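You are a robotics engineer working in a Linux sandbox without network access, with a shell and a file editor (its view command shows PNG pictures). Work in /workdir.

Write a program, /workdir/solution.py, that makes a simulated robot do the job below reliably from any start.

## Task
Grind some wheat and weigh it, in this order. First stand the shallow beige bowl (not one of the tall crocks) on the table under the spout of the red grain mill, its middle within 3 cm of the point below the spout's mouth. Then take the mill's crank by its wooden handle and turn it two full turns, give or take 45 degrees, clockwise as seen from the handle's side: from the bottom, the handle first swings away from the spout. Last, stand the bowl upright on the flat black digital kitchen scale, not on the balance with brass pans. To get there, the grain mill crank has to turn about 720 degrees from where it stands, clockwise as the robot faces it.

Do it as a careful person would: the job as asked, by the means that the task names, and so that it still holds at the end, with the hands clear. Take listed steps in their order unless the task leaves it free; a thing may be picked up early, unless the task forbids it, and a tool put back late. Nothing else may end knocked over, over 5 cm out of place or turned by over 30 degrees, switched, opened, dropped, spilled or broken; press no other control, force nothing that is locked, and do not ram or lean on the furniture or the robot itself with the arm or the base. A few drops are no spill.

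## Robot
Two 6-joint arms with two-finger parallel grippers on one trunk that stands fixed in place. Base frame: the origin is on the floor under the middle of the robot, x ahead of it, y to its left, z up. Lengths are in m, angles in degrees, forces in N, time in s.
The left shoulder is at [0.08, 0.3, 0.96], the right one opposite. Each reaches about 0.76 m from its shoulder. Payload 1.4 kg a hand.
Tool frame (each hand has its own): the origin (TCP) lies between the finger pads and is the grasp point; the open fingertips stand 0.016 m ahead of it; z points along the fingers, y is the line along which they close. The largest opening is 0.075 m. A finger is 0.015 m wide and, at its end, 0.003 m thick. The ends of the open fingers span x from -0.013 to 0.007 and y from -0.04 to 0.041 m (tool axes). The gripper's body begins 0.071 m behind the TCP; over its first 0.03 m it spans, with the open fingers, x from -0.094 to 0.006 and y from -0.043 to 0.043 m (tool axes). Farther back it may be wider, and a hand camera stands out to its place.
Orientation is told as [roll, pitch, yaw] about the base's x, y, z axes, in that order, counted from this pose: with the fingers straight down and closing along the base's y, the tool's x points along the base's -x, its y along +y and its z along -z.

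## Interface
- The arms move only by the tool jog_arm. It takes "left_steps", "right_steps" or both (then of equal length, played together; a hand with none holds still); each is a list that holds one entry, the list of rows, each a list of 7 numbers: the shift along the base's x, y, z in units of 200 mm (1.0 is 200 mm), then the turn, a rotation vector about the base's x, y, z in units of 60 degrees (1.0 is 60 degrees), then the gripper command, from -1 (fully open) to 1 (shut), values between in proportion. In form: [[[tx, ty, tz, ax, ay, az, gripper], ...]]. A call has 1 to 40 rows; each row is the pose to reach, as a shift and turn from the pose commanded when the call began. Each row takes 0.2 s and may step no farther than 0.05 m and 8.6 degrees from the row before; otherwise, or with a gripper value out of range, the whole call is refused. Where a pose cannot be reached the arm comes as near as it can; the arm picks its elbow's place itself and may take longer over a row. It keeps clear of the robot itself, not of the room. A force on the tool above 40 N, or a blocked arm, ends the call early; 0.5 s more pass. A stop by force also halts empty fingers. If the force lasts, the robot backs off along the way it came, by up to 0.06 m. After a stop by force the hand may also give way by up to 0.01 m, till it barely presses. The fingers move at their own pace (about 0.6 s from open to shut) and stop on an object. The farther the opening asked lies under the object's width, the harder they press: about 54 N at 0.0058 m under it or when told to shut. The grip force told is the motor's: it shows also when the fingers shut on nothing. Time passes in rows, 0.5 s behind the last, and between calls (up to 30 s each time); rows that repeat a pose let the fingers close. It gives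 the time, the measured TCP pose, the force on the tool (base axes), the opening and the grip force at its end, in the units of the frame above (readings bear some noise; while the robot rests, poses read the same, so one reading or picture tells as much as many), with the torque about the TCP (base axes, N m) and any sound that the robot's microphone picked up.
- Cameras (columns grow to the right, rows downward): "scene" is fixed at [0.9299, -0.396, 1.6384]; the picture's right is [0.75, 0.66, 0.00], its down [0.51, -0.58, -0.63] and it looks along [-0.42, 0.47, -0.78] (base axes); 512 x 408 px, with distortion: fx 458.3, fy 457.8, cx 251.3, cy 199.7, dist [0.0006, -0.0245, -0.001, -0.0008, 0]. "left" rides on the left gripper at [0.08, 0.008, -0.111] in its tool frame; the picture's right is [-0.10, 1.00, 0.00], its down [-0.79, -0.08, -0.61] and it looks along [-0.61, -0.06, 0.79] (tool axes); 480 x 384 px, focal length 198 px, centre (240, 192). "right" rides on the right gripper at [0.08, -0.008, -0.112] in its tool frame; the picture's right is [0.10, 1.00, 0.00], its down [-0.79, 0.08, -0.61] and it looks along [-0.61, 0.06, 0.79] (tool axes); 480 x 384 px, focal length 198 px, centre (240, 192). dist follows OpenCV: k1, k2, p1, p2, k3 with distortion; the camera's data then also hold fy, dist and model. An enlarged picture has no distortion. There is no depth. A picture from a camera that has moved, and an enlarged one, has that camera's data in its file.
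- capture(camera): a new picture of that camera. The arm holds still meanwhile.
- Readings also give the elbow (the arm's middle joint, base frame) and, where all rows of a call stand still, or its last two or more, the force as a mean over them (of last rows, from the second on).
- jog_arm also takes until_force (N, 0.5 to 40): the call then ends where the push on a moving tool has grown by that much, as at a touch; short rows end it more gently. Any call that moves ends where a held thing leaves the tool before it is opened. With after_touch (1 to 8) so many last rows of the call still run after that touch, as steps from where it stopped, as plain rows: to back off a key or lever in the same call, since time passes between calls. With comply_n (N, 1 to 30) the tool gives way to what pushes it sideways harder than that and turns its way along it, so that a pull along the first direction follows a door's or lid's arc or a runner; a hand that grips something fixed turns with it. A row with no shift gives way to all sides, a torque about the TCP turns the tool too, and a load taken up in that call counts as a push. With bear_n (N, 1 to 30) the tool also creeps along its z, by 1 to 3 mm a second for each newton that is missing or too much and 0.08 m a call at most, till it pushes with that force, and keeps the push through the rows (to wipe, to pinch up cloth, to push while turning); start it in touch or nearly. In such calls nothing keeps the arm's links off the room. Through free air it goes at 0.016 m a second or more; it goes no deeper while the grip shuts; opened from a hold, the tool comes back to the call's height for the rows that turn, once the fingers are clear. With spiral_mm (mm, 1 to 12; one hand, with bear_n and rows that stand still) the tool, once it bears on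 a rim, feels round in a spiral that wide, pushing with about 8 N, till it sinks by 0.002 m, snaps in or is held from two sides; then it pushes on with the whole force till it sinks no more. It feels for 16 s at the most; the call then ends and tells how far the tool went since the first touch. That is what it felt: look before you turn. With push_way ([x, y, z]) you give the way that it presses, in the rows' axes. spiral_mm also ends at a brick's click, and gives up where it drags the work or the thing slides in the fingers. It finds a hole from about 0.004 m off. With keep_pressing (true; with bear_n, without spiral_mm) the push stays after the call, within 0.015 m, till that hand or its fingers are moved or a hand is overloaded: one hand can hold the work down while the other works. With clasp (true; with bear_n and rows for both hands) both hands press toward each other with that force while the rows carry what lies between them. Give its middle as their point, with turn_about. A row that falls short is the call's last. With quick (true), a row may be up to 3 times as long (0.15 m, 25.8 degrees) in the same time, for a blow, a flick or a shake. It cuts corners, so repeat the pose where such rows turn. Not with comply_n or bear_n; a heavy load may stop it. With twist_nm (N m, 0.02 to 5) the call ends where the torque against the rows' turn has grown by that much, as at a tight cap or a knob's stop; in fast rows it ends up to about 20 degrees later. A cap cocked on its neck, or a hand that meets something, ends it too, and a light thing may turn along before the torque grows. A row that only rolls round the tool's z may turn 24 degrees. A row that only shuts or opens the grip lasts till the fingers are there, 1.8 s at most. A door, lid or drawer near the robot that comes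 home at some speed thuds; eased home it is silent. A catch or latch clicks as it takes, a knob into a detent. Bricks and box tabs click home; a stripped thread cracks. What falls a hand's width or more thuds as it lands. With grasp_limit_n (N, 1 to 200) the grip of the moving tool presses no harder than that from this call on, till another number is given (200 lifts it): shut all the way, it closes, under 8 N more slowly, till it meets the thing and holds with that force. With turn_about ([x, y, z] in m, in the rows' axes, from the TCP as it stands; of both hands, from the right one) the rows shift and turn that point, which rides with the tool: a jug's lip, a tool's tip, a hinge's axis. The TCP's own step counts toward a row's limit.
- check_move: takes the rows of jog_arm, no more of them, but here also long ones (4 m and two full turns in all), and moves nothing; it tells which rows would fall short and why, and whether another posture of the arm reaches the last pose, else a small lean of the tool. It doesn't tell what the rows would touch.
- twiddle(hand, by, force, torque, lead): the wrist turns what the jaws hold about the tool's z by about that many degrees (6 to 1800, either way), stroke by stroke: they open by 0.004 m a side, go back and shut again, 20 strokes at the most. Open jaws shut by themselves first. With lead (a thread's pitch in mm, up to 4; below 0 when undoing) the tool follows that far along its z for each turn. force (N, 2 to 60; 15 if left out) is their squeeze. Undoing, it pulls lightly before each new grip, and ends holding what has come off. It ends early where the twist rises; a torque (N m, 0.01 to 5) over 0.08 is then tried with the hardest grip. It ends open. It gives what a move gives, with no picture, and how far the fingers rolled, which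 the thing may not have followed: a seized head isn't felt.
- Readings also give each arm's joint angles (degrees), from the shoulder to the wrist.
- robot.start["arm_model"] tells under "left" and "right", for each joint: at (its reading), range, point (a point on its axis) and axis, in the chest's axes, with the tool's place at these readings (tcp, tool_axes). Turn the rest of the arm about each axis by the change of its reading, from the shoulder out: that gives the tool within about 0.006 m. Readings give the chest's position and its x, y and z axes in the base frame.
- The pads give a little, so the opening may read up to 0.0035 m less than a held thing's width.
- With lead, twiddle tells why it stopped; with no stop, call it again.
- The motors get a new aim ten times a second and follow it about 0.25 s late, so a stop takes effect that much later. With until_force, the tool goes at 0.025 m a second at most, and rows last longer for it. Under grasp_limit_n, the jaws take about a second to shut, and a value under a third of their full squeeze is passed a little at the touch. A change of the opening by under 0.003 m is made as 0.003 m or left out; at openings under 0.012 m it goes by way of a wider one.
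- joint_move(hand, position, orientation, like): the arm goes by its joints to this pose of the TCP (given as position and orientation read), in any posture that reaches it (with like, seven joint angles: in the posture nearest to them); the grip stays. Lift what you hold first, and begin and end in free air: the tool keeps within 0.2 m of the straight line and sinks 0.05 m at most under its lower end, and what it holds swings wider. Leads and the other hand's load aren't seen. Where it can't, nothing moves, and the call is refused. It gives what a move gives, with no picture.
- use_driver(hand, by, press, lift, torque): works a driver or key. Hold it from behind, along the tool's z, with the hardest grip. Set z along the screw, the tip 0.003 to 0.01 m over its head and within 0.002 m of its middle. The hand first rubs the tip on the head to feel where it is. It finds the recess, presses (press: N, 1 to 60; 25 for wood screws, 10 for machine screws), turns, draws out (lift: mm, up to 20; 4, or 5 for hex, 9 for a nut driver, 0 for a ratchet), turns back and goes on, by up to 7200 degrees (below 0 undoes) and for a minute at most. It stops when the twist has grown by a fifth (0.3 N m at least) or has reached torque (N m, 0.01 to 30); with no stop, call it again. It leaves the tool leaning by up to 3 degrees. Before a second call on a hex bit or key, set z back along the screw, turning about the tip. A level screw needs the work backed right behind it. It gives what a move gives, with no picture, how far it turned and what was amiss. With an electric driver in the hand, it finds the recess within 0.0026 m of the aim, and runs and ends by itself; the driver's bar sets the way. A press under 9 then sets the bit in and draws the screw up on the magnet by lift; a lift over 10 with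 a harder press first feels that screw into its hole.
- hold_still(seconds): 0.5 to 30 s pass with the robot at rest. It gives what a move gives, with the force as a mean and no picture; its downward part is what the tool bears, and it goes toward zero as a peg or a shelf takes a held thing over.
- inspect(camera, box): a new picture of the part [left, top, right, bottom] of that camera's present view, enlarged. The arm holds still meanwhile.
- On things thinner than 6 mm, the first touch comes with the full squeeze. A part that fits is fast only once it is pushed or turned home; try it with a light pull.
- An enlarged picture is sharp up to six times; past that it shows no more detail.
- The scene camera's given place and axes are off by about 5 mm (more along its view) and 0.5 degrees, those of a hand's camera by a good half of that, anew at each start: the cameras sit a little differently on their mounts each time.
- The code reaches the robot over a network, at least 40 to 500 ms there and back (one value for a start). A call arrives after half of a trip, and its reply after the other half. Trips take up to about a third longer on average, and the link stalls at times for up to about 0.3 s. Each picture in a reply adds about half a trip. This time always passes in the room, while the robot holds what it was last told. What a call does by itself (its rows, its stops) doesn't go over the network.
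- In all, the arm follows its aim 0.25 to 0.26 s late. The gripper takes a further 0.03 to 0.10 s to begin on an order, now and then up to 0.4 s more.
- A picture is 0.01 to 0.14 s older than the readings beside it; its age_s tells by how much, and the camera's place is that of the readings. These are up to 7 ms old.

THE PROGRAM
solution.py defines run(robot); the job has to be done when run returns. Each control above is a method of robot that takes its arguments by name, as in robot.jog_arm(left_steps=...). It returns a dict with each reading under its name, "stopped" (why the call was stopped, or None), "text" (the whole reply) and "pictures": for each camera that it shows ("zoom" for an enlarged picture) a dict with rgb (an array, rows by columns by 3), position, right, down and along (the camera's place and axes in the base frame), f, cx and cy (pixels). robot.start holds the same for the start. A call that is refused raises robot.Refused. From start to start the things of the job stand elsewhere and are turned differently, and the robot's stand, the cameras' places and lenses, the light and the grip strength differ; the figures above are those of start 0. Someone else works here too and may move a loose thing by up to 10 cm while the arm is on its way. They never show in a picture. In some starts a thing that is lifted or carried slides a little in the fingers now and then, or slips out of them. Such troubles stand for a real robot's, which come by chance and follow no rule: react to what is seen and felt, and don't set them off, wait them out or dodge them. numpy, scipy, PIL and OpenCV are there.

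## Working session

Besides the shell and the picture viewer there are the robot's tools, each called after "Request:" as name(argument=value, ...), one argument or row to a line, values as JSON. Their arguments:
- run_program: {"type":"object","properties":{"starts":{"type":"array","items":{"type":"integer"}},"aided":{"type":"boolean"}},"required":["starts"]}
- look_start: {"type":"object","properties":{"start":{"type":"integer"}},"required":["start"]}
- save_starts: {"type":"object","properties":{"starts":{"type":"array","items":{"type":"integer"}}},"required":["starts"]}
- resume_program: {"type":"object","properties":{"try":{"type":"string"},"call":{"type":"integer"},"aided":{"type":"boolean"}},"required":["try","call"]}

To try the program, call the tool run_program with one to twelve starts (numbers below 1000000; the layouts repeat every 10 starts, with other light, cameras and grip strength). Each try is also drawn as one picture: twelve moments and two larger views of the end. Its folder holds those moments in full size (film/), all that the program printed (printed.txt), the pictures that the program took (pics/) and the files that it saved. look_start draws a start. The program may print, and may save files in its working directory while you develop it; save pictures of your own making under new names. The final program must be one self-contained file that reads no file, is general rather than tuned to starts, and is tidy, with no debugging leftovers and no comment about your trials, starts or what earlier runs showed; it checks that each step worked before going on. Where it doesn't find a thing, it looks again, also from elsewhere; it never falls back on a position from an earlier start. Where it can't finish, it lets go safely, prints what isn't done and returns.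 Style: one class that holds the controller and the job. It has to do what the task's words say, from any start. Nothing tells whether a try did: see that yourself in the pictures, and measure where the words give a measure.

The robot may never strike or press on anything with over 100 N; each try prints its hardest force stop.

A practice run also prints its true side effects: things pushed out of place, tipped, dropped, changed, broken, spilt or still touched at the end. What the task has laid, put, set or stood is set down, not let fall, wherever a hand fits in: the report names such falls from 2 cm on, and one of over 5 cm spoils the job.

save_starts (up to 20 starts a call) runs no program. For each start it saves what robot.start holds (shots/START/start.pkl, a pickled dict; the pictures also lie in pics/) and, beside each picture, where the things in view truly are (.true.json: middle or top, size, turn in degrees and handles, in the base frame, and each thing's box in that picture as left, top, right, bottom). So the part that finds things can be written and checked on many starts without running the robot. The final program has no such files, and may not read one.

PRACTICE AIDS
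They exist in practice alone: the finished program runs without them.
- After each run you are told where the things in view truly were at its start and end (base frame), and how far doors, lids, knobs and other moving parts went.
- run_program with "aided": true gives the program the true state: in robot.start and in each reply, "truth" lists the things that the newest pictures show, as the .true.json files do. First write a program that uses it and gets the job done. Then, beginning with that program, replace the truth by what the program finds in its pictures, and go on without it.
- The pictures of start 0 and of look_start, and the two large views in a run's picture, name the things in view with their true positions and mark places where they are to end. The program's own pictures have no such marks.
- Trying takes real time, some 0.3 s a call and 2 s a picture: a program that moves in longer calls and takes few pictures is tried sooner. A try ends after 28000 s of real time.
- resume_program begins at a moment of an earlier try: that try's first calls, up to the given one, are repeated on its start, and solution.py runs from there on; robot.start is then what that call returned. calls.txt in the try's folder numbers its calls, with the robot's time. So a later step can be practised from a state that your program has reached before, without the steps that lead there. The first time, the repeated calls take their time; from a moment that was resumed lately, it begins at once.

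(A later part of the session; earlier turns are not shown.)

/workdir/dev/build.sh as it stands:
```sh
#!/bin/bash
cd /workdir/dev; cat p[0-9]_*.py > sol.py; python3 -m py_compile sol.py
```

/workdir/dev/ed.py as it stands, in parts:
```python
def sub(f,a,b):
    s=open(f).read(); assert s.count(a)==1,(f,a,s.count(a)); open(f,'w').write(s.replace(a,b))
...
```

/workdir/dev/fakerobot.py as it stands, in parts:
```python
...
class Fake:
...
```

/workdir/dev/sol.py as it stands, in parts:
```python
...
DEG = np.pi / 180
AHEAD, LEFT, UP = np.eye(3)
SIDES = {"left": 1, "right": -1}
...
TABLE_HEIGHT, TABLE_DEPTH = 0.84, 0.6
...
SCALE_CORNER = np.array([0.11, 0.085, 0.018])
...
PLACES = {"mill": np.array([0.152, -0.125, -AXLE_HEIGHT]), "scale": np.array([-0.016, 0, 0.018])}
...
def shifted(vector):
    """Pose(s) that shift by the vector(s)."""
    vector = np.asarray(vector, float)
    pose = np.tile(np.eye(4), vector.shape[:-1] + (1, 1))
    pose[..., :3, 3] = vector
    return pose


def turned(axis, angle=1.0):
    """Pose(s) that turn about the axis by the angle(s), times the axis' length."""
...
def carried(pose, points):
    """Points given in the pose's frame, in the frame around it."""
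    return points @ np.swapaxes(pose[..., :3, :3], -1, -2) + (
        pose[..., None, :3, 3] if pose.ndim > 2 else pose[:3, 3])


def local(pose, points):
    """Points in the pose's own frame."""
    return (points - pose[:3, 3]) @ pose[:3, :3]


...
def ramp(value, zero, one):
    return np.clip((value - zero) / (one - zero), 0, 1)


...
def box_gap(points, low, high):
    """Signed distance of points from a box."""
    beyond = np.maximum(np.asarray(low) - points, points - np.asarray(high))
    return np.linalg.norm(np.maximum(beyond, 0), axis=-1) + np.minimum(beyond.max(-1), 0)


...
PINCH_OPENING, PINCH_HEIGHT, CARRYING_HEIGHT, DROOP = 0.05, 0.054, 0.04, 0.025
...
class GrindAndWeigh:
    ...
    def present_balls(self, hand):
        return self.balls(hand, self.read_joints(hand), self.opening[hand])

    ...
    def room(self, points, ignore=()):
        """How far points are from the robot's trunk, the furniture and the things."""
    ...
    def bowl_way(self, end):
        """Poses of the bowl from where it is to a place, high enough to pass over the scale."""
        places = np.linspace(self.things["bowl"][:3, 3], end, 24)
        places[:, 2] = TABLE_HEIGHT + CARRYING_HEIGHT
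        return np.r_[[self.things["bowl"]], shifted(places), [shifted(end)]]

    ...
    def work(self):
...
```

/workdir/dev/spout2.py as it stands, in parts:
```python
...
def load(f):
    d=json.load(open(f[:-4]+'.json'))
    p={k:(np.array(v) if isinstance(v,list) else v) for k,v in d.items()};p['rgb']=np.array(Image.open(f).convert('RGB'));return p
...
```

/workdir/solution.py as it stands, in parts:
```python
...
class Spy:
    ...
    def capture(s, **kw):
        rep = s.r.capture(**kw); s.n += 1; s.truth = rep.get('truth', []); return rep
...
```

```bash
cd /workdir/dev; export OMP_NUM_THREADS=1; cat ed.py; python - <<'EOF'
import re
s=open('p5_job.py').read()
old='''        """Poses of the bowl from where it is to a place, high enough to pass over the scale."""
        places = np.linspace(self.things["bowl"][:3, 3], end, 24)
        places[:, 2] = TABLE_HEIGHT + CARRYING_HEIGHT
'''
new='''        """Poses of the bowl from where it is to a place: low, but higher by the scale."""
        places = np.linspace(self.things["bowl"][:3, 3], end, 24)
        gaps = box_gap(local(self.things["scale"], places), -SCALE_CORNER, SCALE_CORNER)
        places[:, 2] = TABLE_HEIGHT + CARRYING_HEIGHT + 0.015 * ramp(gaps, 0.1, 0.06)
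'''
assert old in s
open('p5_job.py','w').write(s.replace(old,new))
EOF
./build.sh; cp bak6/sol.py ../solution.py; cat plan.py | head -30; python fakerobot.py 'range(10)' | grep -v "^The wheat"
```

```text
def sub(f,a,b):
    s=open(f).read(); assert s.count(a)==1,(f,a,s.count(a)); open(f,'w').write(s.replace(a,b))
def between(f,a,b,new):
    s=open(f).read(); i=s.index(a); j=s.index(b,i); open(f,'w').write(s[:i]+new+s[j:])
from kin import *
UP=np.array([0,0,1.0])
LOW=np.array([-148,-88,2,-88,2,-118.]);HIGH=np.array([148,118,175,88,178,118.])
def fk(side,q):
    q=np.radians(q);h=-side*q[...,0];o=np.zeros_like(h)
    u=np.stack([np.cos(h),np.sin(h),o],-1);n=np.stack([-np.sin(h),np.cos(h),o],-1)
    way=lambda a:u*np.sin(a)[...,None]+UP*np.cos(a)[...,None]
    pitch=q[...,1]+q[...,2]+q[...,3];S=np.array([0.06,0.3*side,0.96])+0.02*u
    E=S+L1*way(q[...,1]);P5=E+L2*way(q[...,1]+q[...,2]-np.radians(BEND));W=P5+L3*way(pitch)
    b=(side*(q[...,4]-np.pi/2))[...,None];z=way(pitch)*np.cos(b)+n*np.sin(b);x0=way(pitch+np.pi/2)
    r=(-side*q[...,5])[...,None];x=x0*np.cos(r)+np.cross(z,x0)*np.sin(r)
    return W+L4*z+OFF*x,np.stack([x,np.cross(z,x),z],-1),(S,E,P5,W,x0)
def balls(side,q,w):
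    P,R,(S,E,P5,W,x0)=fk(side,q)
    t=[(-0.044,0,z,0.031) for z in(-0.1,-0.135,-0.17)]+[(x,y,-0.068,0.016) for x in(-0.082,-0.044,-0.006) for y in(-0.031,0,0.031)]
    t+=[(0.087,0,-0.117,0.02),(0.045,0,-0.12,0.01),(0.01,0,-0.12,0.01),(-0.082,0,-0.09,0.016)]
    for s in(1,-1):
        t+=[(x,s*(w/2+0.018),-0.049,0.011) for x in(-0.086,-0.058,-0.03,-0.002)]+[(-0.035,s*(w/2+0.008),-0.024,0.008),(0,s*(w/2+0.008),-0.02,0.008),(-0.014,s*(w/2+0.003),-0.002,0.005),(0.002,s*(w/2+0.001),0.011,0.006)]
    t=np.array(t);C=P[...,None,:]+np.einsum('...ij,kj->...ki',R,t[:,:3])
    arm=[W-0.06*x0,(W+P5)/2-0.045*x0,P5]+[E+(P5-E)*k for k in(0,.2,.4,.6,.8)]+[S+(E-S)*.7]
    return np.concatenate([C,np.stack(arm,-2)],-2),np.r_[t[:,3],0.038,0.035,0.04,0.05,0.045,0.04,0.035,0.035,0.035]
def box(X,lo,hi):
    e=np.maximum(np.array(lo)-X,X-np.array(hi));return np.linalg.norm(np.maximum(e,0),axis=-1)+np.minimum(e.max(-1),0)
def cone(X,a,b,r0,r1):
    a=np.array(a);ax=np.array(b)-a;L=np.linalg.norm(ax);ax=ax/L;t=(X-a)@ax
    rad=np.linalg.norm(X-a-t[...,None]*ax,axis=-1)-(r0+(r1-r0)*np.clip(t/L,0,1));e=np.maximum(-t,t-L)
    return np.minimum(np.maximum(rad,e),0)+np.hypot(np.maximum(rad,0),np.maximum(e,0))
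MILL=[((-0.002,0,0),(0.118,0,0),0.034,0.037),((-0.024,0,0),(0,0,0),0.009,0.009),((0.06,0,0.025),(0.06,0,0.125),0.033,0.06),((0.088,-0.02,-0.009),(0.122,-0.092,-0.03),0.012,0.012),((0.12,-0.09,-0.03),(0.147,-0.122,-0.061),0.012,0.012),((0.045,0,-0.2),(0.055,0,0),0.017,0.017)]
def clear(side,q,w,piv,M,scale=None,crank=True):
    C,r=balls(side,q,w);X=(C-piv)@M
1 l0.96/t0s12 r-0.55/t0s6 l>140(1.00) l>230(1.00) l>400(0.76) l>580(0.81) l>720(0.71) l0.92/t0s11 r-0.55/t0s6 rows 971 calls 94 9s
0 l0.93/t0s12 r-0.23/t0s6 l>160(1.00) l>320(1.00) l>400(1.00) l>570(1.00) l>720(1.00) l0.31/t0s13 r-0.23/t0s6 rows 1051 calls 98 9s
3 l-0.13/t0s13 r0.93/t0s12 l>190(0.99) l>360(1.00) l>550(0.99) l>720(1.00) l0.31/t0s13 r0.72/t0s4 rows 968 calls 87 7s
2 l-0.24/t7s13 r0.55/t14s12 l>50(0.72) l>130(0.36) l>210(1.00) l>320(1.00) l>410(0.72) l>490(0.36) l>570(1.00) l>720(0.68) l-0.31/t0s13 r0.93/t0s10 rows 1599 calls 135 16s
4 l-1.00/t63s11 r0.02/t63s10 relay l-1.00/t63s4 r0.03/t63s2 l-0.11/t0s13 r0.94/t0s11 l>170(1.00) l>350(0.99) l>540(1.00) l>720(1.00) l-0.16/t0s13 r0.73/t0s4 rows 1242 calls 107 16s
5 l-1.00/t0s13 r0.93/t0s12 l>180(1.00) l>360(1.00) l>540(1.00) l>720(1.00) l-0.92/t0s6 r0.98/t0s0 rows 1061 calls 89 10s
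6 l-1.00/t0s13 r0.78/t0s12 l>190(0.99) l>360(1.00) l>550(0.99) l>720(1.00) l-0.41/t0s13 r0.90/t0s5 rows 1027 calls 88 8s
7 l-1.00/t0s13 r0.93/t0s12 l>190(1.00) l>360(1.00) l>550(1.00) l>720(1.00) l-0.09/t0s13 r0.93/t0s5 rows 988 calls 87 8s
8 l0.52/t7s12 r-0.29/t7s6 l>160(1.00) l>320(1.00) l>400(1.00) l>570(1.00) l>720(1.00) l0.34/t0s13 r-0.22/t0s6 rows 1052 calls 98 10s
9 l-0.84/t21s13 r0.33/t21s12 l>40(1.00) l>220(0.77) l>400(1.00) l>580(0.77) l>720(1.00) l-0.19/t0s13 r0.81/t0s12 rows 1007 calls 95 8s
```

```bash
cd /workdir/dev; export OMP_NUM_THREADS=1; cat > lay.py <<'EOF'
import json
from sol import *
np.set_printoptions(suppress=True,precision=3,linewidth=200)
def truth(lay):
    true={}
    for k in range(lay,80,10):
        for n in ('scene','left','right'):
            for t in json.load(open(f'/workdir/shots/{k}/pics/000_{n}.true.json'))['things']: true.setdefault(t['name'],t)
    c=true['grain mill crank'];mill=shifted(c['pivot'])@turned(UP,np.arctan2(c['axis'][1],c['axis'][0]))
    b=np.array(true['flour bowl']['centre']);b[2]=.84;s=np.array(true['kitchen scale']['centre']);s[2]=.84
    return mill,shifted(b),shifted(s)@turned(UP,(true['kitchen scale']['yaw']-90)*DEG)
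if __name__=='__main__':
  for l in range(10):
    m,b,s=truth(l);d=lambda p:[round(float(np.hypot(p[0]-.08,p[1]-y)),2) for y in (.3,-.3)]
    print(l,'mill',m[:2,3],round(np.arctan2(m[1,0],m[0,0])/DEG),'robot in mill',local(m,np.zeros(3))[:2],'bowl',local(m,b[:3,3])[:2],d(b[:3,3]),'scale',local(m,s[:3,3])[:2],d(s[:3,3]),round((np.arctan2(s[1,0],s[0,0])-np.arctan2(m[1,0],m[0,0]))/DEG))
EOF
python lay.py
```

```text
0 mill [0.558 0.31 ] 0 robot in mill [-0.558 -0.31 ] bowl [ 0.177 -0.196] [0.68, 0.77] scale [ 0.136 -0.43 ] [0.74, 0.64] 0
1 mill [0.508 0.46 ] 0 robot in mill [-0.508 -0.46 ] bowl [ 0.161 -0.209] [0.59, 0.81] scale [ 0.125 -0.43 ] [0.62, 0.64] 0
2 mill [0.358 0.11 ] 0 robot in mill [-0.358 -0.11 ] bowl [ 0.404 -0.194] [0.78, 0.72] scale [ 0.253 -0.43 ] [0.82, 0.53] 0
3 mill [0.684 0.107] -45 robot in mill [-0.408 -0.559] bowl [ 0.212 -0.16 ] [0.79, 0.66] scale [ 0.182 -0.373] [0.75, 0.47] 0
4 mill [0.684 0.037] -45 robot in mill [-0.457 -0.51 ] bowl [ 0.398 -0.087] [1.02, 0.82] scale [ 0.182 -0.363] [0.8, 0.48] 0
5 mill [ 0.543 -0.105] -45 robot in mill [-0.458 -0.31 ] bowl [ 0.39  -0.129] [1.01, 0.67] scale [ 0.254 -0.429] [0.95, 0.44] 0
6 mill [0.684 0.037] -45 robot in mill [-0.457 -0.51 ] bowl [ 0.351 -0.238] [0.96, 0.69] scale [ 0.218 -0.431] [0.85, 0.47] 0
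7 mill [0.649 0.001] -45 robot in mill [-0.458 -0.46 ] bowl [ 0.338 -0.19 ] [0.95, 0.68] scale [ 0.144 -0.429] [0.79, 0.38] 0
8 mill [0.558 0.31 ] 0 robot in mill [-0.558 -0.31 ] bowl [ 0.209 -0.167] [0.7, 0.82] scale [ 0.108 -0.43 ] [0.72, 0.61] 0
9 mill [0.72  0.072] -45 robot in mill [-0.458 -0.56 ] bowl [ 0.317 -0.171] [0.94, 0.74] scale [ 0.122 -0.43 ] [0.75, 0.42] 0
```

```bash
cd /workdir/dev; export OMP_NUM_THREADS=1; nproc; cat > mix.py <<'EOF'
from fakerobot import *
import io,contextlib
def make(seed):
    r=np.random.default_rng(seed)
    while True:
        yaw=r.choice([0,0,-45,-45,45]);rob=np.array([r.choice(np.arange(-.558,-.35,.05)),r.choice(np.arange(-.61,0,.05)),0])
        mill=shifted(1.04*UP)@turned(UP,yaw*DEG)@shifted(-rob)
        if yaw and rob[0]>-.4: continue
        b=np.array([r.uniform(.16,.41),r.uniform(-.24,-.08),-.2]);s=np.array([r.uniform(.105,.26),r.uniform(-.43,-.36),-.2])
        if b[1]-.075<s[1]+.095 or np.linalg.norm(b-PLACES['mill'])<.06: continue
        d=lambda p:min(np.linalg.norm(carried(mill,p)-[.08,y,.96]) for y in(.3,-.3))
        if d(b)>.82 or d(s)>.68 or d(PLACES['mill'])>.69 or not .25<d(np.array([-.056,0,0]))<.68: continue
        return mill,shifted(carried(mill,b)),mill@shifted(s),f'yaw {yaw} robot {rob[:2].round(2)} bowl {b[:2].round(2)} d{d(b):.2f} scale {s[:2].round(2)} d{d(s):.2f}'
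class Mixed(Blind):
    blind=True
def one(seed):
    mill,bowl,scale,txt=make(seed);f=Fake(0);j=f.job=Mixed(f);j.say=[];j.things=dict(mill=mill,bowl=bowl,scale=scale);out=io.StringIO()
    with contextlib.redirect_stdout(out): j.work()
    o=out.getvalue();ok='is ground' in o
    print(seed,'OK' if ok else 'FAIL',txt,'calls',f.calls,'limit',o.count('LIMIT'),('| '+' '.join(j.say)[:330]+' '+o.splitlines()[-1][:50]) if not ok or f.calls>140 or 'ROUTE' in ' '.join(j.say) else '',flush=True)
if __name__=='__main__':
    from multiprocessing import Pool
    Pool(2).map(one,eval(sys.argv[1]),1)
EOF
timeout 560 python mix.py 'range(60)'
```

```text
1
0 OK yaw 0 robot [-0.46 -0.26] bowl [ 0.34 -0.15] d0.76 scale [ 0.25 -0.37] d0.67 calls 120 limit 0 
2 OK yaw 0 robot [-0.36 -0.51] bowl [ 0.17 -0.2 ] d0.47 scale [ 0.21 -0.39] d0.53 calls 139 limit 0 
3 OK yaw 45 robot [-0.56 -0.51] bowl [ 0.36 -0.15] d0.69 scale [ 0.12 -0.4 ] d0.43 calls 120 limit 0 
4 OK yaw 45 robot [-0.56 -0.36] bowl [ 0.25 -0.11] d0.56 scale [ 0.13 -0.37] d0.47 calls 136 limit 0 
1 FAIL yaw 45 robot [-0.41 -0.51] bowl [ 0.4  -0.16] d0.59 scale [ 0.12 -0.39] d0.29 calls 124 limit 5 | l0.94/t0s9 r-1.00/t0s6 l>30(0.20) l>130(0.08) l>160(-0.02) l>170(-0.03) l>180(-0.12) l>190(-0.22) l>200(-0.35) l>210(-0.49) l>210(-0.49) r>240(-0.75) ROUTE right False 3.3 r>210(-0.87) ROUTE right False 3.4 r>240(-0.75) ROUTE right False 3.3 l>210(-0.78) r>270(-0.83) ROUTE right False 3.4 r>410(-1.00) ROUTE right False 2.7 r>410 Stopped: the crank could not be turned all the way
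6 OK yaw -45 robot [-0.46 -0.31] bowl [ 0.25 -0.18] d0.54 scale [ 0.26 -0.39] d0.47 calls 90 limit 0 
7 OK yaw -45 robot [-0.56 -0.31] bowl [ 0.24 -0.2 ] d0.60 scale [ 0.14 -0.4 ] d0.46 calls 86 limit 0 
8 OK yaw -45 robot [-0.51 -0.46] bowl [ 0.24 -0.11] d0.70 scale [ 0.24 -0.4 ] d0.54 calls 85 limit 0 
9 OK yaw 0 robot [-0.36 -0.41] bowl [ 0.24 -0.13] d0.53 scale [ 0.15 -0.38] d0.52 calls 130 limit 0 
5 FAIL yaw -45 robot [-0.41 -0.21] bowl [ 0.3 -0.2] d0.48 scale [ 0.24 -0.43] d0.40 calls 4 limit 0 | l-0.75/t0s13 r0.93/t0s12 ROUTE right False 1.6 ROUTE right False 2.2 ROUTE right False 2.1 ROUTE right False 2.0 l-0.75/t0s6 r0.98/t0s7 ROUTE right False 1.5 ROUTE right False 2.2 ROUTE right False 2.1 ROUTE right False 2.1 l-0.75/t0s13 r0.98/t0s7 ROUTE right False 1.5 ROUTE right False 2.3 ROUTE right False 2.2 ROUTE right Fals Stopped: the bowl could not be stood in its place.
11 OK yaw -45 robot [-0.46 -0.31] bowl [ 0.36 -0.15] d0.65 scale [ 0.26 -0.42] d0.46 calls 90 limit 0 
10 FAIL yaw 45 robot [-0.41 -0.41] bowl [ 0.39 -0.2 ] d0.54 scale [ 0.24 -0.41] d0.42 calls 105 limit 8 | l0.94/t0s9 r-1.00/t0s6 l>20(0.04) l>50(0.10) l>100(-0.04) l>120(-0.02) l>130(-0.07) l>150(-0.34) l>170(-0.67) l>160(-0.48) r>190(-0.74) ROUTE right False 3.4 r>160(-0.87) ROUTE right False 3.7 r>190(-0.74) ROUTE right False 3.1 r>200(-0.99) ROUTE right False 3.3 r>370(-1.00) ROUTE right False 2.7 r>370(-1.00) ROUTE right False 2 Stopped: the crank could not be turned all the way
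12 OK yaw -45 robot [-0.51 -0.01] bowl [ 0.21 -0.21] d0.46 scale [ 0.16 -0.41] d0.48 calls 207 limit 2 | l-1.00/t0s13 r0.93/t0s12 r>130(0.67) r>190(0.95) r>220(0.86) r>230(1.00) r>250(0.49) r>290(0.24) r>330(0.13) r>390(0.82) r>510(0.99) r>550(1.00) r>580(0.86) r>590(1.00) r>610(0.49) r>650(0.24) r>690(0.13) r>720(0.82) l-1.00/t0s13 r0.87/t0s9 The wheat is ground and the bowl stands on the sca
14 OK yaw 0 robot [-0.36 -0.21] bowl [ 0.34 -0.1 ] d0.65 scale [ 0.2  -0.39] d0.51 calls 138 limit 0 
15 OK yaw -45 robot [-0.51 -0.16] bowl [ 0.4  -0.11] d0.68 scale [ 0.24 -0.39] d0.50 calls 90 limit 0 
13 FAIL yaw -45 robot [-0.56 -0.11] bowl [ 0.41 -0.19] d0.71 scale [ 0.23 -0.42] d0.56 calls 4 limit 0 | l-1.00/t0s13 r0.58/t0s12 ROUTE right False 1.6 ROUTE right False 2.6 ROUTE right False 2.4 ROUTE right False 2.1 l-1.00/t0s6 r0.58/t0s12 ROUTE right False 1.7 ROUTE right False 2.6 ROUTE right False 2.3 ROUTE right False 2.2 l-1.00/t0s4 r0.58/t0s12 ROUTE right False 1.7 ROUTE right False 2.6 ROUTE right False 2.3 ROUTE right Fal Stopped: the bowl could not be stood in its place.
17 OK yaw 0 robot [-0.46 -0.26] bowl [ 0.25 -0.21] d0.69 scale [ 0.16 -0.4 ] d0.58 calls 118 limit 0 
18 OK yaw -45 robot [-0.46 -0.21] bowl [ 0.3  -0.16] d0.55 scale [ 0.12 -0.41] d0.34 calls 88 limit 0 
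19 OK yaw 0 robot [-0.51 -0.26] bowl [ 0.34 -0.14] d0.80 scale [ 0.17 -0.4 ] d0.63 calls 103 limit 0 
16 FAIL yaw -45 robot [-0.46 -0.11] bowl [ 0.18 -0.18] d0.40 scale [ 0.2  -0.43] d0.44 calls 4 limit 0 | l-0.56/t0s13 r0.93/t0s12 ROUTE right False 2.0 ROUTE right False 2.6 ROUTE right False 2.3 ROUTE right False 2.0 l-0.56/t0s6 r0.98/t0s7 ROUTE right False 1.6 ROUTE right False 2.6 ROUTE right False 2.4 ROUTE right False 2.0 l-0.56/t0s13 r0.98/t0s7 ROUTE right False 1.6 ROUTE right False 2.4 ROUTE right False 2.1 ROUTE right Fals Stopped: the bowl could not be stood in its place.
21 OK yaw -45 robot [-0.41 -0.31] bowl [ 0.21 -0.1 ] d0.52 scale [ 0.21 -0.41] d0.38 calls 90 limit 0 
20 OK yaw 0 robot [-0.41 -0.06] bowl [ 0.18 -0.22] d0.54 scale [ 0.16 -0.41] d0.51 calls 127 limit 0 
23 OK yaw -45 robot [-0.46 -0.51] bowl [ 0.21 -0.13] d0.69 scale [ 0.18 -0.4 ] d0.47 calls 85 limit 0 
22 OK yaw -45 robot [-0.56 -0.41] bowl [ 0.24 -0.21] d0.65 scale [ 0.23 -0.4 ] d0.56 calls 87 limit 0 
24 OK yaw 0 robot [-0.51 -0.16] bowl [ 0.3  -0.16] d0.80 scale [ 0.19 -0.39] d0.64 calls 103 limit 0 
25 FAIL yaw -45 robot [-0.56 -0.06] bowl [ 0.21 -0.18] d0.52 scale [ 0.11 -0.42] d0.46 calls 4 limit 0 | l-1.00/t0s13 r0.93/t0s12 ROUTE right False 1.8 ROUTE right False 2.5 ROUTE right False 2.4 ROUTE right False 2.2 l-1.00/t0s6 r0.98/t0s7 ROUTE right False 1.9 ROUTE right False 2.5 ROUTE right False 2.4 ROUTE right False 2.0 l-1.00/t0s4 r0.98/t0s7 ROUTE right False 1.7 ROUTE right False 2.6 ROUTE right False 2.3 ROUTE right False Stopped: the bowl could not be stood in its place.
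27 OK yaw 0 robot [-0.41 -0.51] bowl [ 0.19 -0.19] d0.53 scale [ 0.25 -0.37] d0.61 calls 112 limit 0 
26 FAIL yaw -45 robot [-0.46 -0.06] bowl [ 0.34 -0.21] d0.54 scale [ 0.2 -0.4] d0.45 calls 4 limit 0 | l-1.00/t0s13 r0.86/t0s12 ROUTE right False 1.6 ROUTE right False 2.4 ROUTE right False 2.2 ROUTE right False 1.9 l-1.00/t0s6 r0.93/t0s10 ROUTE right False 1.7 ROUTE right False 2.5 ROUTE right False 2.2 ROUTE right False 1.9 l-1.00/t0s4 r0.98/t0s7 ROUTE right False 1.6 ROUTE right False 2.5 ROUTE right False 2.2 ROUTE right Fals Stopped: the bowl could not be stood in its place.
29 OK yaw 45 robot [-0.56 -0.26] bowl [ 0.29 -0.2 ] d0.60 scale [ 0.13 -0.43] d0.54 calls 129 limit 0 
28 OK yaw 0 robot [-0.36 -0.11] bowl [ 0.24 -0.11] d0.61 scale [ 0.23 -0.42] d0.52 calls 136 limit 0 
30 OK yaw -45 robot [-0.56 -0.41] bowl [ 0.19 -0.18] d0.63 scale [ 0.2  -0.41] d0.52 calls 86 limit 0 
32 OK yaw -45 robot [-0.46 -0.31] bowl [ 0.41 -0.17] d0.68 scale [ 0.15 -0.38] d0.37 calls 90 limit 0 
31 OK yaw 0 robot [-0.46 -0.21] bowl [ 0.28 -0.13] d0.70 scale [ 0.11 -0.43] d0.51 calls 119 limit 0 
34 OK yaw 0 robot [-0.56 -0.56] bowl [ 0.22 -0.14] d0.72 scale [ 0.18 -0.37] d0.68 calls 92 limit 0 
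35 OK yaw -45 robot [-0.51 -0.36] bowl [ 0.39 -0.11] d0.76 scale [ 0.25 -0.37] d0.52 calls 89 limit 0 
36 OK yaw 0 robot [-0.46 -0.61] bowl [ 0.39 -0.21] d0.79 scale [ 0.15 -0.42] d0.55 calls 97 limit 0 
37 OK yaw 0 robot [-0.46 -0.56] bowl [ 0.34 -0.21] d0.73 scale [ 0.15 -0.38] d0.55 calls 88 limit 0 
```

```bash
cd /workdir/dev; export OMP_NUM_THREADS=1; python - <<'EOF'
from ed import sub
sub('mix.py',"mill,bowl,scale,txt=make(seed);f=Fake(0);j=f.job=Mixed(f);j.say=[];j.things=dict(mill=mill,bowl=bowl,scale=scale);out=io.StringIO()",
"""mill,bowl,scale,txt=make(seed);out=io.StringIO()
    for i in range(10):
        f=Fake(i);j=f.job=Mixed(f);j.say=[];j.things=dict(mill=mill,bowl=bowl,scale=scale)
        g=min((j.room(j.present_balls(h)[0])-j.present_balls(h)[1]).min() for h in SIDES)
        if i==0: txt+=f' gap0 {g:.3f}'
        if g>0.005: break
    else: return print(seed,'no free start',txt)""")
EOF
timeout 560 python mix.py '[5,13,16,25,26,33]+list(range(38,56))'
```

```text
13 OK yaw -45 robot [-0.56 -0.11] bowl [ 0.41 -0.19] d0.71 scale [ 0.23 -0.42] d0.56 gap0 -0.037 calls 86 limit 0 
5 OK yaw -45 robot [-0.41 -0.21] bowl [ 0.3 -0.2] d0.48 scale [ 0.24 -0.43] d0.40 gap0 -0.024 calls 95 limit 0 
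25 OK yaw -45 robot [-0.56 -0.06] bowl [ 0.21 -0.18] d0.52 scale [ 0.11 -0.42] d0.46 gap0 -0.014 calls 133 limit 0 
16 OK yaw -45 robot [-0.46 -0.11] bowl [ 0.18 -0.18] d0.40 scale [ 0.2  -0.43] d0.44 gap0 -0.076 calls 109 limit 0 
26 OK yaw -45 robot [-0.46 -0.06] bowl [ 0.34 -0.21] d0.54 scale [ 0.2 -0.4] d0.45 gap0 -0.060 calls 128 limit 0 | l-1.00/t0s13 r0.86/t0s12 l>40(1.00) l>160(0.93) l>320(-0.28) l>400(0.56) l>520(0.93) l>680(-0.28) l>720(0.56) ROUTE left False 2.2 r>720(0.72) l-1.00/t0s6 r0.95/t0s12 The wheat is ground and the bowl stands on the sca
38 OK yaw 0 robot [-0.46 -0.11] bowl [ 0.28 -0.17] d0.71 scale [ 0.18 -0.42] d0.57 gap0 0.071 calls 132 limit 0 
39 OK yaw 45 robot [-0.46 -0.46] bowl [ 0.19 -0.19] d0.42 scale [ 0.19 -0.37] d0.41 gap0 0.033 calls 215 limit 0 | l0.94/t0s9 r-1.00/t0s6 l>50(0.72) l>150(0.61) l>210(0.52) l>230(0.45) l>240(0.49) l>260(0.26) l>280(0.36) l>300(0.59) l>320(0.70) l>350(0.73) l>410(0.72) l>510(0.61) l>570(0.52) l>590(0.45) l>600(0.49) l>620(0.26) l>640(0.36) l>660(0.59) l>680(0.70) l>720(0.73) l0.94/t0s11 r-1.00/t0s6 The wheat is ground and the bowl stands on the sca
40 OK yaw -45 robot [-0.41 -0.31] bowl [ 0.24 -0.14] d0.52 scale [ 0.22 -0.42] d0.38 gap0 0.027 calls 91 limit 0 
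41 OK yaw -45 robot [-0.41 -0.56] bowl [ 0.37 -0.1 ] d0.80 scale [ 0.16 -0.39] d0.45 gap0 0.010 calls 88 limit 0 
33 FAIL yaw 45 robot [-0.46 -0.41] bowl [ 0.39 -0.2 ] d0.59 scale [ 0.2 -0.4] d0.43 gap0 0.033 calls 150 limit 19 | l0.93/t0s12 r-1.00/t0s6 l>50(0.72) l>140(0.72) l>180(0.60) l>200(0.46) l>210(0.37) l>220(0.23) l>230(-0.26) l>240(-0.44) r>260(-0.44) ROUTE right False 3.8 r>290(-0.45) ROUTE right False 3.6 r>300(-0.52) ROUTE right False 3.6 r>280(-0.47) ROUTE right False 3.7 r>310(-0.55) ROUTE right False 3.6 r>310(-0.52) ROUTE right False 3.7 Stopped: the crank could not be turned all the way
43 OK yaw 0 robot [-0.36 -0.16] bowl [ 0.23 -0.17] d0.59 scale [ 0.17 -0.36] d0.48 gap0 0.025 calls 146 limit 0 | l0.93/t0s10 r0.95/t0s8 l>20(0.72) l>90(0.42) l>140(0.82) l>210(0.99) l>370(0.55) l>450(0.44) l>500(0.82) l>570(0.99) l>720(0.73) l0.88/t0s12 r0.92/t0s10 The wheat is ground and the bowl stands on the sca
42 OK yaw 0 robot [-0.41 -0.21] bowl [ 0.37 -0.13] d0.75 scale [ 0.12 -0.36] d0.49 gap0 0.010 calls 130 limit 0 
44 OK yaw -45 robot [-0.56 -0.11] bowl [ 0.26 -0.08] d0.59 scale [ 0.13 -0.37] d0.45 gap0 -0.037 calls 85 limit 0 
46 OK yaw 0 robot [-0.46 -0.46] bowl [ 0.32 -0.09] d0.71 scale [ 0.12 -0.39] d0.56 gap0 0.071 calls 113 limit 0 
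45 OK yaw -45 robot [-0.46 -0.11] bowl [ 0.31 -0.17] d0.52 scale [ 0.21 -0.39] d0.43 gap0 -0.076 calls 109 limit 0 
48 OK yaw -45 robot [-0.41 -0.26] bowl [ 0.29 -0.12] d0.54 scale [ 0.14 -0.42] d0.30 gap0 -0.004 calls 92 limit 0 
47 OK yaw 0 robot [-0.41 -0.26] bowl [ 0.28 -0.22] d0.67 scale [ 0.25 -0.41] d0.61 gap0 -0.029 calls 139 limit 0 | l0.93/t0s12 r0.36/t0s12 ROUTE left True 2.0 l>50(0.51) l>140(1.00) l>210(1.00) l>340(1.00) l>410(0.59) l>500(1.00) l>570(1.00) l>720(0.72) l0.34/t0s13 r0.96/t0s12 The wheat is ground and the bowl stands on the sca
49 OK yaw 0 robot [-0.51 -0.06] bowl [ 0.26 -0.14] d0.73 scale [ 0.21 -0.43] d0.65 gap0 0.091 calls 102 limit 0 
50 OK yaw -45 robot [-0.41 -0.16] bowl [ 0.3  -0.08] d0.51 scale [ 0.14 -0.38] d0.31 gap0 -0.033 calls 91 limit 0 
52 OK yaw -45 robot [-0.41 -0.41] bowl [ 0.28 -0.1 ] d0.64 scale [ 0.17 -0.38] d0.38 gap0 0.009 calls 89 limit 0 
51 OK yaw 0 robot [-0.36 -0.01] bowl [ 0.22 -0.2 ] d0.53 scale [ 0.23 -0.41] d0.53 gap0 0.027 calls 155 limit 0 | l0.11/t0s13 r0.93/t0s12 l>50(0.66) l>120(0.30) l>150(1.00) l>220(1.00) l>310(0.41) l>410(0.57) l>480(0.30) l>510(1.00) l>580(1.00) l>670(0.41) l>720(0.72) l-0.54/t0s13 r0.96/t0s7 The wheat is ground and the bowl stands on the sca
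53 OK yaw -45 robot [-0.56 -0.21] bowl [ 0.24 -0.09] d0.61 scale [ 0.12 -0.38] d0.43 gap0 -0.001 calls 87 limit 0 
54 OK yaw 0 robot [-0.51 -0.01] bowl [ 0.21 -0.13] d0.68 scale [ 0.21 -0.37] d0.65 gap0 0.091 calls 118 limit 0 
55 OK yaw 45 robot [-0.51 -0.51] bowl [ 0.22 -0.16] d0.51 scale [ 0.22 -0.38] d0.48 gap0 0.069 calls 149 limit 0 | l0.94/t0s9 r-1.00/t0s6 l>130(0.71) l>180(1.00) l>230(1.00) l>270(0.93) l>320(0.74) l>410(0.75) l>520(0.99) l>590(0.68) l>630(0.93) l>670(0.74) l>720(1.00) l0.94/t0s9 r-1.00/t0s13 The wheat is ground and the bowl stands on the sca
```

```bash
cd /workdir/dev; ./build.sh; cp sol.py ../solution.py; diff bak6/sol.py ../solution.py
```

```text
926c926
<         """Poses of the bowl from where it is to a place, high enough to pass over the scale."""
---
>         """Poses of the bowl from where it is to a place: low, but higher by the scale."""
928c928,929
<         places[:, 2] = TABLE_HEIGHT + CARRYING_HEIGHT
---
>         gaps = box_gap(local(self.things["scale"], places), -SCALE_CORNER, SCALE_CORNER)
>         places[:, 2] = TABLE_HEIGHT + CARRYING_HEIGHT + 0.015 * ramp(gaps, 0.1, 0.06)
```

Request:
run_program(
  starts=[128,124,120,126,129],
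)

```text
start 128: the program ran to its end; ended at 363 s after 146 calls; force stops 0; side effects: none; picture: runs/031_start128/film.png
truly, at the start (base frame, m): flour bowl middle [0.767, 0.143, 0.871], turned 175.0 degrees; grain mill catching spot top [0.71, 0.185, 0.84], turned -90.0 degrees; grain mill crank middle [0.524, 0.31, 0.952], turned to -0.0 degrees (shut 0.0, open 360.0); kitchen scale pan top [0.648, -0.12, 0.858], turned 90.0 degrees; kitchen scale middle [0.666, -0.12, 0.849], turned 90.0 degrees; kitchen scale tare button middle [0.752, -0.065, 0.859], slid to -0.0 (shut 0.0, open 0.002); left balance tray middle [0.82, -0.355, 0.958], turned to 0.0 degrees (shut -12.0, open 12.0)
truly, at the end (base frame, m): flour bowl middle [0.65, -0.119, 0.889], turned -175.0 degrees; grain mill catching spot top [0.71, 0.185, 0.84], turned -90.0 degrees; grain mill crank middle [0.524, 0.307, 0.952], turned to 718.3 degrees (shut 0.0, open 360.0); kitchen scale pan top [0.648, -0.12, 0.858], turned 90.0 degrees
truly, parts that move: grain mill crank turns from 0 (shut) to 360 (open) degrees: -0 at the start, -0 to 718.3 on the way, 718.3 at the end; kitchen scale tare button slides from 0 (shut) to 2 (open) mm: -0 at the start, -0 to -0 on the way, -0 at the end; left balance tray turns from -12 (shut) to 12 (open) degrees: 0 at the start, 0 to 0 on the way, 0 at the end; utensil drawer slides from 0 (shut) to 319 (open) mm: 0 at the start, 0 to 0 on the way, 0 at the end; balance beam turns from -9 (shut) to 9 (open) degrees: -0 at the start, -0 to -0 on the way, -0 at the end
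The wheat is ground and the bowl stands on the scale.

start 124: the program ran to its end; ended at 151 s after 49 calls; force stops 0; side effects: none; picture: runs/031_start124/film.png
truly, at the start (base frame, m): flour bowl middle [0.904, -0.306, 0.871], turned -161.0 degrees; grain mill catching spot top [0.704, -0.159, 0.84], turned -135.0 degrees; grain mill crank middle [0.66, 0.061, 0.952], turned to -0.0 degrees (shut 0.0, open 360.0); kitchen scale pan top [0.543, -0.337, 0.858], turned 45.0 degrees; kitchen scale middle [0.556, -0.349, 0.849], turned 45.0 degrees; kitchen scale tare button middle [0.655, -0.371, 0.859], slid to -0.0 (shut 0.0, open 0.002)
truly, at the end (base frame, m): flour bowl middle [0.928, -0.309, 0.871], turned -178.0 degrees; grain mill catching spot top [0.704, -0.159, 0.84], turned -135.0 degrees; grain mill crank middle [0.66, 0.061, 0.952], turned to -0.0 degrees (shut 0.0, open 360.0); kitchen scale pan top [0.543, -0.337, 0.858], turned 45.0 degrees; right balance tray middle [0.223, -0.796, 0.958], turned to 0.0 degrees (shut -12.0, open 12.0); balance beam middle [0.311, -0.707, 0.921], turned to -0.0 degrees (shut -9.0, open 9.0); half kilo weight middle [0.028, -0.792, 0.87], turned -135.0 degrees; left balance tray middle [0.399, -0.619, 0.958], turned to 0.0 degrees (shut -12.0, open 12.0); kitchen balance middle [0.311, -0.707, 0.92], turned -135.0 degrees; two hundred gram weight middle [-0.018, -0.838, 0.862], turned -135.0 degrees; two hundred gram weight middle [-0.057, -0.877, 0.862], turned -135.0 degrees
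truly, parts that move: grain mill crank turns from 0 (shut) to 360 (open) degrees: -0 at the start, -0 to -0 on the way, -0 at the end; kitchen scale tare button slides from 0 (shut) to 2 (open) mm: -0 at the start, -0 to -0 on the way, -0 at the end; utensil drawer slides from 0 (shut) to 319 (open) mm: 0 at the start, 0 to 0 on the way, 0 at the end; coffee mill crank turns from 0 (shut) to 360 (open) degrees: 0 at the start, 0 to 0 on the way, 0 at the end; left balance tray turns from -12 (shut) to 12 (open) degrees: 0 at the start, 0 to 0 on the way, 0 at the end; right balance tray turns from -12 (shut) to 12 (open) degrees: 0 at the start, 0 to 0 on the way, 0 at the end; balance beam turns from -9 (shut) to 9 (open) degrees: -0 at the start, -0 to -0 on the way, -0 at the end
Stopped: the bowl is out of reach. Not done: standing the bowl under the spout; turning the crank twice; standing the bowl on the scale.

start 120: the program ran to its end; ended at 390 s after 162 calls; force stops 0; side effects: none; picture: runs/031_start120/film.png
truly, at the start (base frame, m): flour bowl middle [0.735, 0.114, 0.871], turned 109.0 degrees; grain mill catching spot top [0.71, 0.185, 0.84], turned -90.0 degrees; grain mill crank middle [0.524, 0.31, 0.952], turned to -0.0 degrees (shut 0.0, open 360.0); kitchen scale pan top [0.676, -0.12, 0.858], turned 90.0 degrees; kitchen scale middle [0.694, -0.12, 0.849], turned 90.0 degrees; left balance tray middle [0.82, -0.355, 0.958], turned to 0.0 degrees (shut -12.0, open 12.0)
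truly, at the end (base frame, m): flour bowl middle [0.665, -0.123, 0.889], turned 129.0 degrees; grain mill catching spot top [0.71, 0.185, 0.84], turned -90.0 degrees; grain mill crank middle [0.524, 0.31, 0.952], turned to 719.9 degrees (shut 0.0, open 360.0); kitchen scale pan top [0.676, -0.12, 0.858], turned 90.0 degrees
truly, parts that move: grain mill crank turns from 0 (shut) to 360 (open) degrees: -0 at the start, -0 to 719.9 on the way, 719.9 at the end; left balance tray turns from -12 (shut) to 12 (open) degrees: 0 at the start, 0 to 0 on the way, 0 at the end; kitchen scale tare button slides from 0 (shut) to 2 (open) mm: -0 at the start, -0 to -0 on the way, -0 at the end; utensil drawer slides from 0 (shut) to 319 (open) mm: 0 at the start, 0 to 0 on the way, 0 at the end; balance beam turns from -9 (shut) to 9 (open) degrees: -0 at the start, -0 to -0 on the way, -0 at the end; right balance tray turns from -12 (shut) to 12 (open) degrees: 0 at the start, 0 to 0 on the way, 0 at the end
The wheat is ground and the bowl stands on the scale.

start 126: the program ran to its end; ended at 314 s after 134 calls; force stops 0; side effects: none; picture: runs/031_start126/film.png
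truly, at the start (base frame, m): flour bowl middle [0.764, -0.38, 0.871], turned -117.0 degrees; grain mill catching spot top [0.704, -0.159, 0.84], turned -135.0 degrees; grain mill crank middle [0.66, 0.061, 0.952], turned to -0.0 degrees (shut 0.0, open 360.0); kitchen scale pan top [0.522, -0.409, 0.858], turned 45.0 degrees; left balance tray middle [0.399, -0.619, 0.958], turned to 0.0 degrees (shut -12.0, open 12.0); balance beam middle [0.311, -0.707, 0.921], turned to -0.0 degrees (shut -9.0, open 9.0); kitchen balance middle [0.311, -0.707, 0.92], turned -135.0 degrees; right balance tray middle [0.223, -0.796, 0.958], turned to 0.0 degrees (shut -12.0, open 12.0); kitchen scale middle [0.534, -0.422, 0.849], turned 45.0 degrees; half kilo weight middle [0.028, -0.792, 0.87], turned -135.0 degrees; kitchen scale tare button middle [0.634, -0.443, 0.859], slid to -0.0 (shut 0.0, open 0.002)
truly, at the end (base frame, m): flour bowl middle [0.521, -0.402, 0.889], turned 176.0 degrees; grain mill catching spot top [0.704, -0.159, 0.84], turned -135.0 degrees; grain mill crank middle [0.664, 0.064, 0.952], turned to 723.2 degrees (shut 0.0, open 360.0); kitchen scale pan top [0.522, -0.409, 0.858], turned 45.0 degrees; right balance tray middle [0.223, -0.796, 0.958], turned to 0.0 degrees (shut -12.0, open 12.0); balance beam middle [0.311, -0.707, 0.921], turned to -0.0 degrees (shut -9.0, open 9.0); left balance tray middle [0.399, -0.619, 0.958], turned to 0.0 degrees (shut -12.0, open 12.0); half kilo weight middle [0.028, -0.792, 0.87], turned -135.0 degrees; kitchen balance middle [0.311, -0.707, 0.92], turned -135.0 degrees; two hundred gram weight middle [-0.018, -0.838, 0.862], turned -135.0 degrees; two hundred gram weight middle [-0.057, -0.877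, 0.862], turned -135.0 degrees
truly, parts that move: grain mill crank turns from 0 (shut) to 360 (open) degrees: -0 at the start, -0 to 723.2 on the way, 723.2 at the end; left balance tray turns from -12 (shut) to 12 (open) degrees: 0 at the start, 0 to 0 on the way, 0 at the end; balance beam turns from -9 (shut) to 9 (open) degrees: -0 at the start, -0 to -0 on the way, -0 at the end; right balance tray turns from -12 (shut) to 12 (open) degrees: 0 at the start, 0 to 0 on the way, 0 at the end; kitchen scale tare button slides from 0 (shut) to 2 (open) mm: -0 at the start, -0 to -0 on the way, -0 at the end; utensil drawer slides from 0 (shut) to 319 (open) mm: 0 at the start, 0 to 0 on the way, 0 at the end
The wheat is ground and the bowl stands on the scale.

start 129: the program ran to its end; ended at 375 s after 161 calls; force stops 1, the hardest at 40 N; side effects: none; picture: runs/031_start129/film.png
truly, at the start (base frame, m): flour bowl middle [0.823, -0.273, 0.871], turned -8.0 degrees; grain mill catching spot top [0.739, -0.124, 0.84], turned -135.0 degrees; grain mill crank middle [0.696, 0.096, 0.952], turned to -0.0 degrees (shut 0.0, open 360.0); kitchen scale pan top [0.489, -0.305, 0.858], turned 45.0 degrees; kitchen scale middle [0.502, -0.318, 0.849], turned 45.0 degrees; kitchen scale tare button middle [0.602, -0.34, 0.859], slid to -0.0 (shut 0.0, open 0.002); utensil drawer middle [0.631, -0.339, 0.712], slid to 0.0 (shut 0.0, open 0.319); left balance tray middle [0.435, -0.583, 0.958], turned to 0.0 degrees (shut -12.0, open 12.0); kitchen balance middle [0.346, -0.672, 0.92], turned -135.0 degrees
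truly, at the end (base frame, m): flour bowl middle [0.486, -0.302, 0.889], turned -6.0 degrees; grain mill catching spot top [0.739, -0.124, 0.84], turned -135.0 degrees; grain mill crank middle [0.69, 0.09, 0.953], turned to 714.7 degrees (shut 0.0, open 360.0); kitchen scale pan top [0.489, -0.305, 0.858], turned 45.0 degrees; right balance tray middle [0.258, -0.76, 0.958], turned to 0.0 degrees (shut -12.0, open 12.0); half kilo weight middle [0.064, -0.757, 0.87], turned -135.0 degrees; balance beam middle [0.346, -0.672, 0.921], turned to -0.0 degrees (shut -9.0, open 9.0); two hundred gram weight middle [0.018, -0.803, 0.862], turned -135.0 degrees; left balance tray middle [0.435, -0.583, 0.958], turned to 0.0 degrees (shut -12.0, open 12.0); kitchen balance middle [0.346, -0.672, 0.92], turned -135.0 degrees; two hundred gram weight middle [-0.021, -0.841, 0.862], turned -135.0 degrees; hundred gram weight middle [-0.057, -0.877, 0.858], turned -135.0 degrees
truly, parts that move: grain mill crank turns from 0 (shut) to 360 (open) degrees: -0 at the start, -0.5 to 714.8 on the way, 714.7 at the end; kitchen scale tare button slides from 0 (shut) to 2 (open) mm: -0 at the start, -0 to -0 on the way, -0 at the end; utensil drawer slides from 0 (shut) to 319 (open) mm: 0 at the start, 0 to 0 on the way, 0 at the end; left balance tray turns from -12 (shut) to 12 (open) degrees: 0 at the start, 0 to 0 on the way, 0 at the end; right balance tray turns from -12 (shut) to 12 (open) degrees: 0 at the start, 0 to 0 on the way, 0 at the end; balance beam turns from -9 (shut) to 9 (open) degrees: -0 at the start, -0 to -0 on the way, -0 at the end
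The wheat is ground and the bowl stands on the scale.
```

View /workdir/runs/031_start124/film.png

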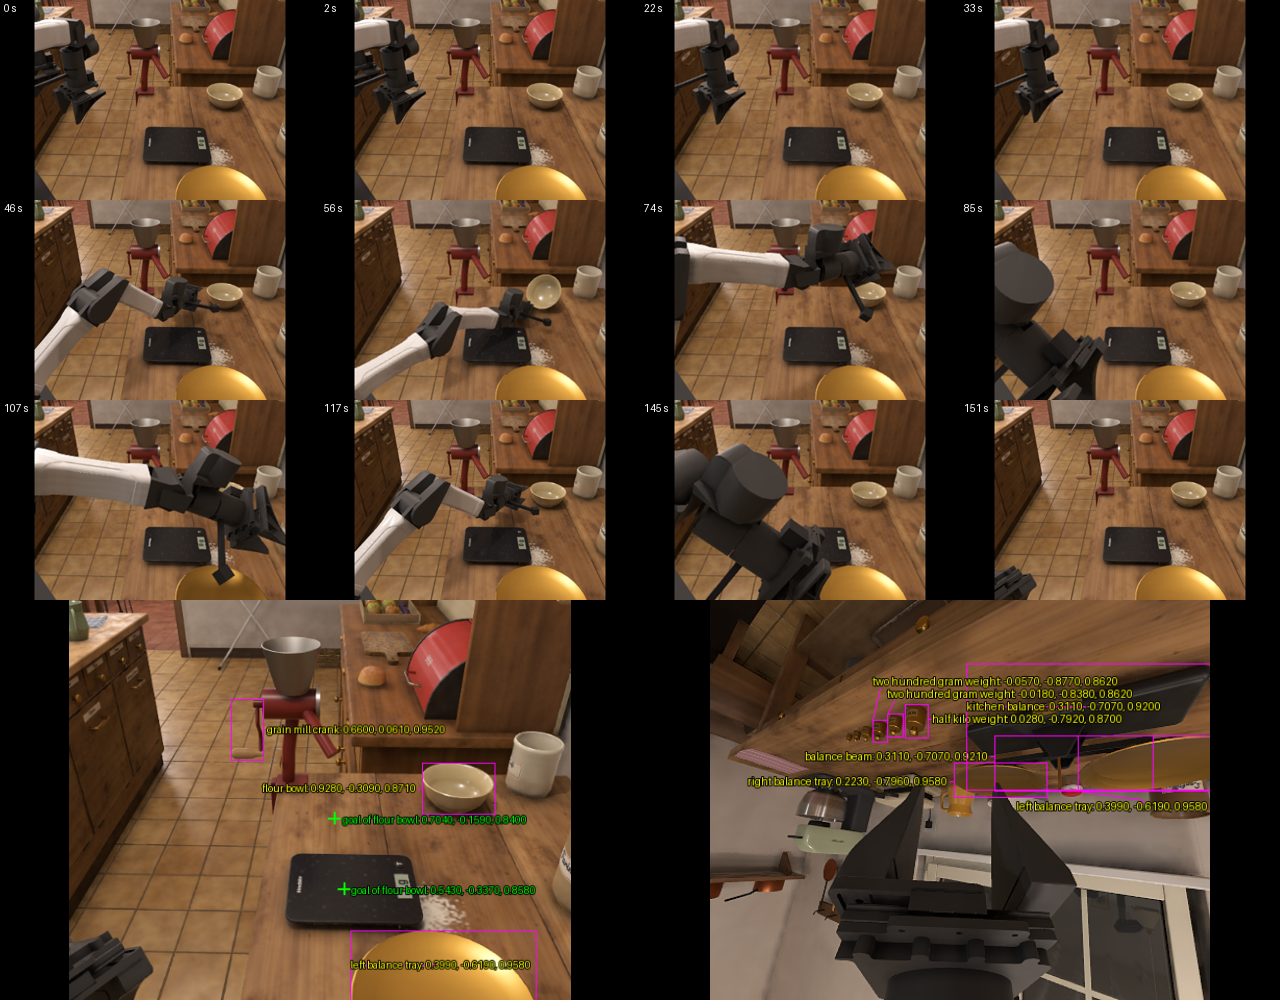

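```bash
cd /workdir; cat runs/031_start124/calls.txt | tr '\n' ';'; ls runs/031_start124/pics/*.png; cd dev; export OMP_NUM_THREADS=1; python spout2.py 031_start124v
```

```text
1 0.2 s capture;2 1.7 s capture;3 2.7 s capture;4 16.2 s jog_arm;5 21.7 s jog_arm;6 27.4 s jog_arm;7 31.4 s jog_arm;8 32.6 s jog_arm;9 38.3 s jog_arm;10 43.9 s jog_arm;11 45.8 s jog_arm;12 46.0 s capture;13 46.5 s capture;14 48.2 s jog_arm;15 49.2 s jog_arm;16 51.0 s jog_arm;17 52.1 s jog_arm;18 52.4 s capture;19 54.5 s jog_arm;20 56.5 s jog_arm;21 58.3 s jog_arm;22 59.3 s jog_arm;23 60.3 s jog_arm;24 61.5 s jog_arm;25 63.7 s jog_arm;26 65.0 s jog_arm;27 67.9 s jog_arm;28 73.6 s jog_arm;29 79.2 s jog_arm;30 84.8 s jog_arm;31 88.0 s jog_arm;32 88.3 s capture;33 101.2 s jog_arm;34 106.9 s jog_arm;35 112.5 s jog_arm;36 116.8 s jog_arm;37 117.1 s capture;38 117.6 s capture;39 120.2 s jog_arm;40 120.5 s capture;41 122.5 s jog_arm;42 124.0 s jog_arm;43 125.4 s jog_arm;44 128.2 s jog_arm;45 133.9 s jog_arm;46 139.5 s jog_arm;47 145.2 s jog_arm;48 149.8 s jog_arm;49 150.2 s capture;runs/031_start124/pics/000_left.png
runs/031_start124/pics/000_right.png
runs/031_start124/pics/000_scene.png
runs/031_start124/pics/001_scene.png
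runs/031_start124/pics/002_scene.png
runs/031_start124/pics/003_scene.png
runs/031_start124/pics/018_scene.png
runs/031_start124/pics/019_right.png
runs/031_start124/pics/025_right.png
runs/031_start124/pics/045_scene.png
runs/031_start124/pics/053_scene.png
runs/031_start124/pics/054_right.png
runs/031_start124/pics/056_right.png
runs/031_start124/pics/068_scene.png
000 bowl [ 0.913 -0.293  0.84 ] scale [ 0.558 -0.341  0.84 ]
001 bowl [ 0.913 -0.293  0.84 ] scale [ 0.558 -0.341  0.84 ]
002 bowl [ 0.913 -0.293  0.84 ] scale [ 0.558 -0.341  0.84 ]
003 bowl [ 0.913 -0.293  0.84 ] scale [ 0.558 -0.341  0.84 ]
018 bowl [ 0.912 -0.293  0.84 ] scale [ 0.558 -0.341  0.84 ]
045 bowl [ 0.933 -0.296  0.84 ] scale [ 0.558 -0.341  0.84 ]
053 bowl [ 0.933 -0.296  0.84 ] scale [ 0.558 -0.341  0.84 ]
068 bowl [ 0.937 -0.297  0.84 ] scale [ 0.558 -0.341  0.84 ]
031_start124 camera offset mm [ -9. -13.] mill goal seen-true mm [10. 12.]
   to spout mm: 000:248 001:248 002:248 003:248 018:248 045:267 053:267 068:271
```

```bash
cd /workdir; cat > dev/probe.py <<'EOF'
import numpy as np
def run(robot):
    s=robot.start
    print({k:v for k,v in s.items() if k.startswith('right') or k in('t','stopped') or 'sound' in k or 'reach' in k})
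    print(s.get('text','')[:600])
    r=robot.inspect(camera='scene',box=[300,120,460,250]);print([t for t in r.get('truth',[]) if t['name']=='flour bowl'])
    r=robot.capture(camera='right')
EOF
cp dev/probe.py solution.py
```

```text
(no output)
```

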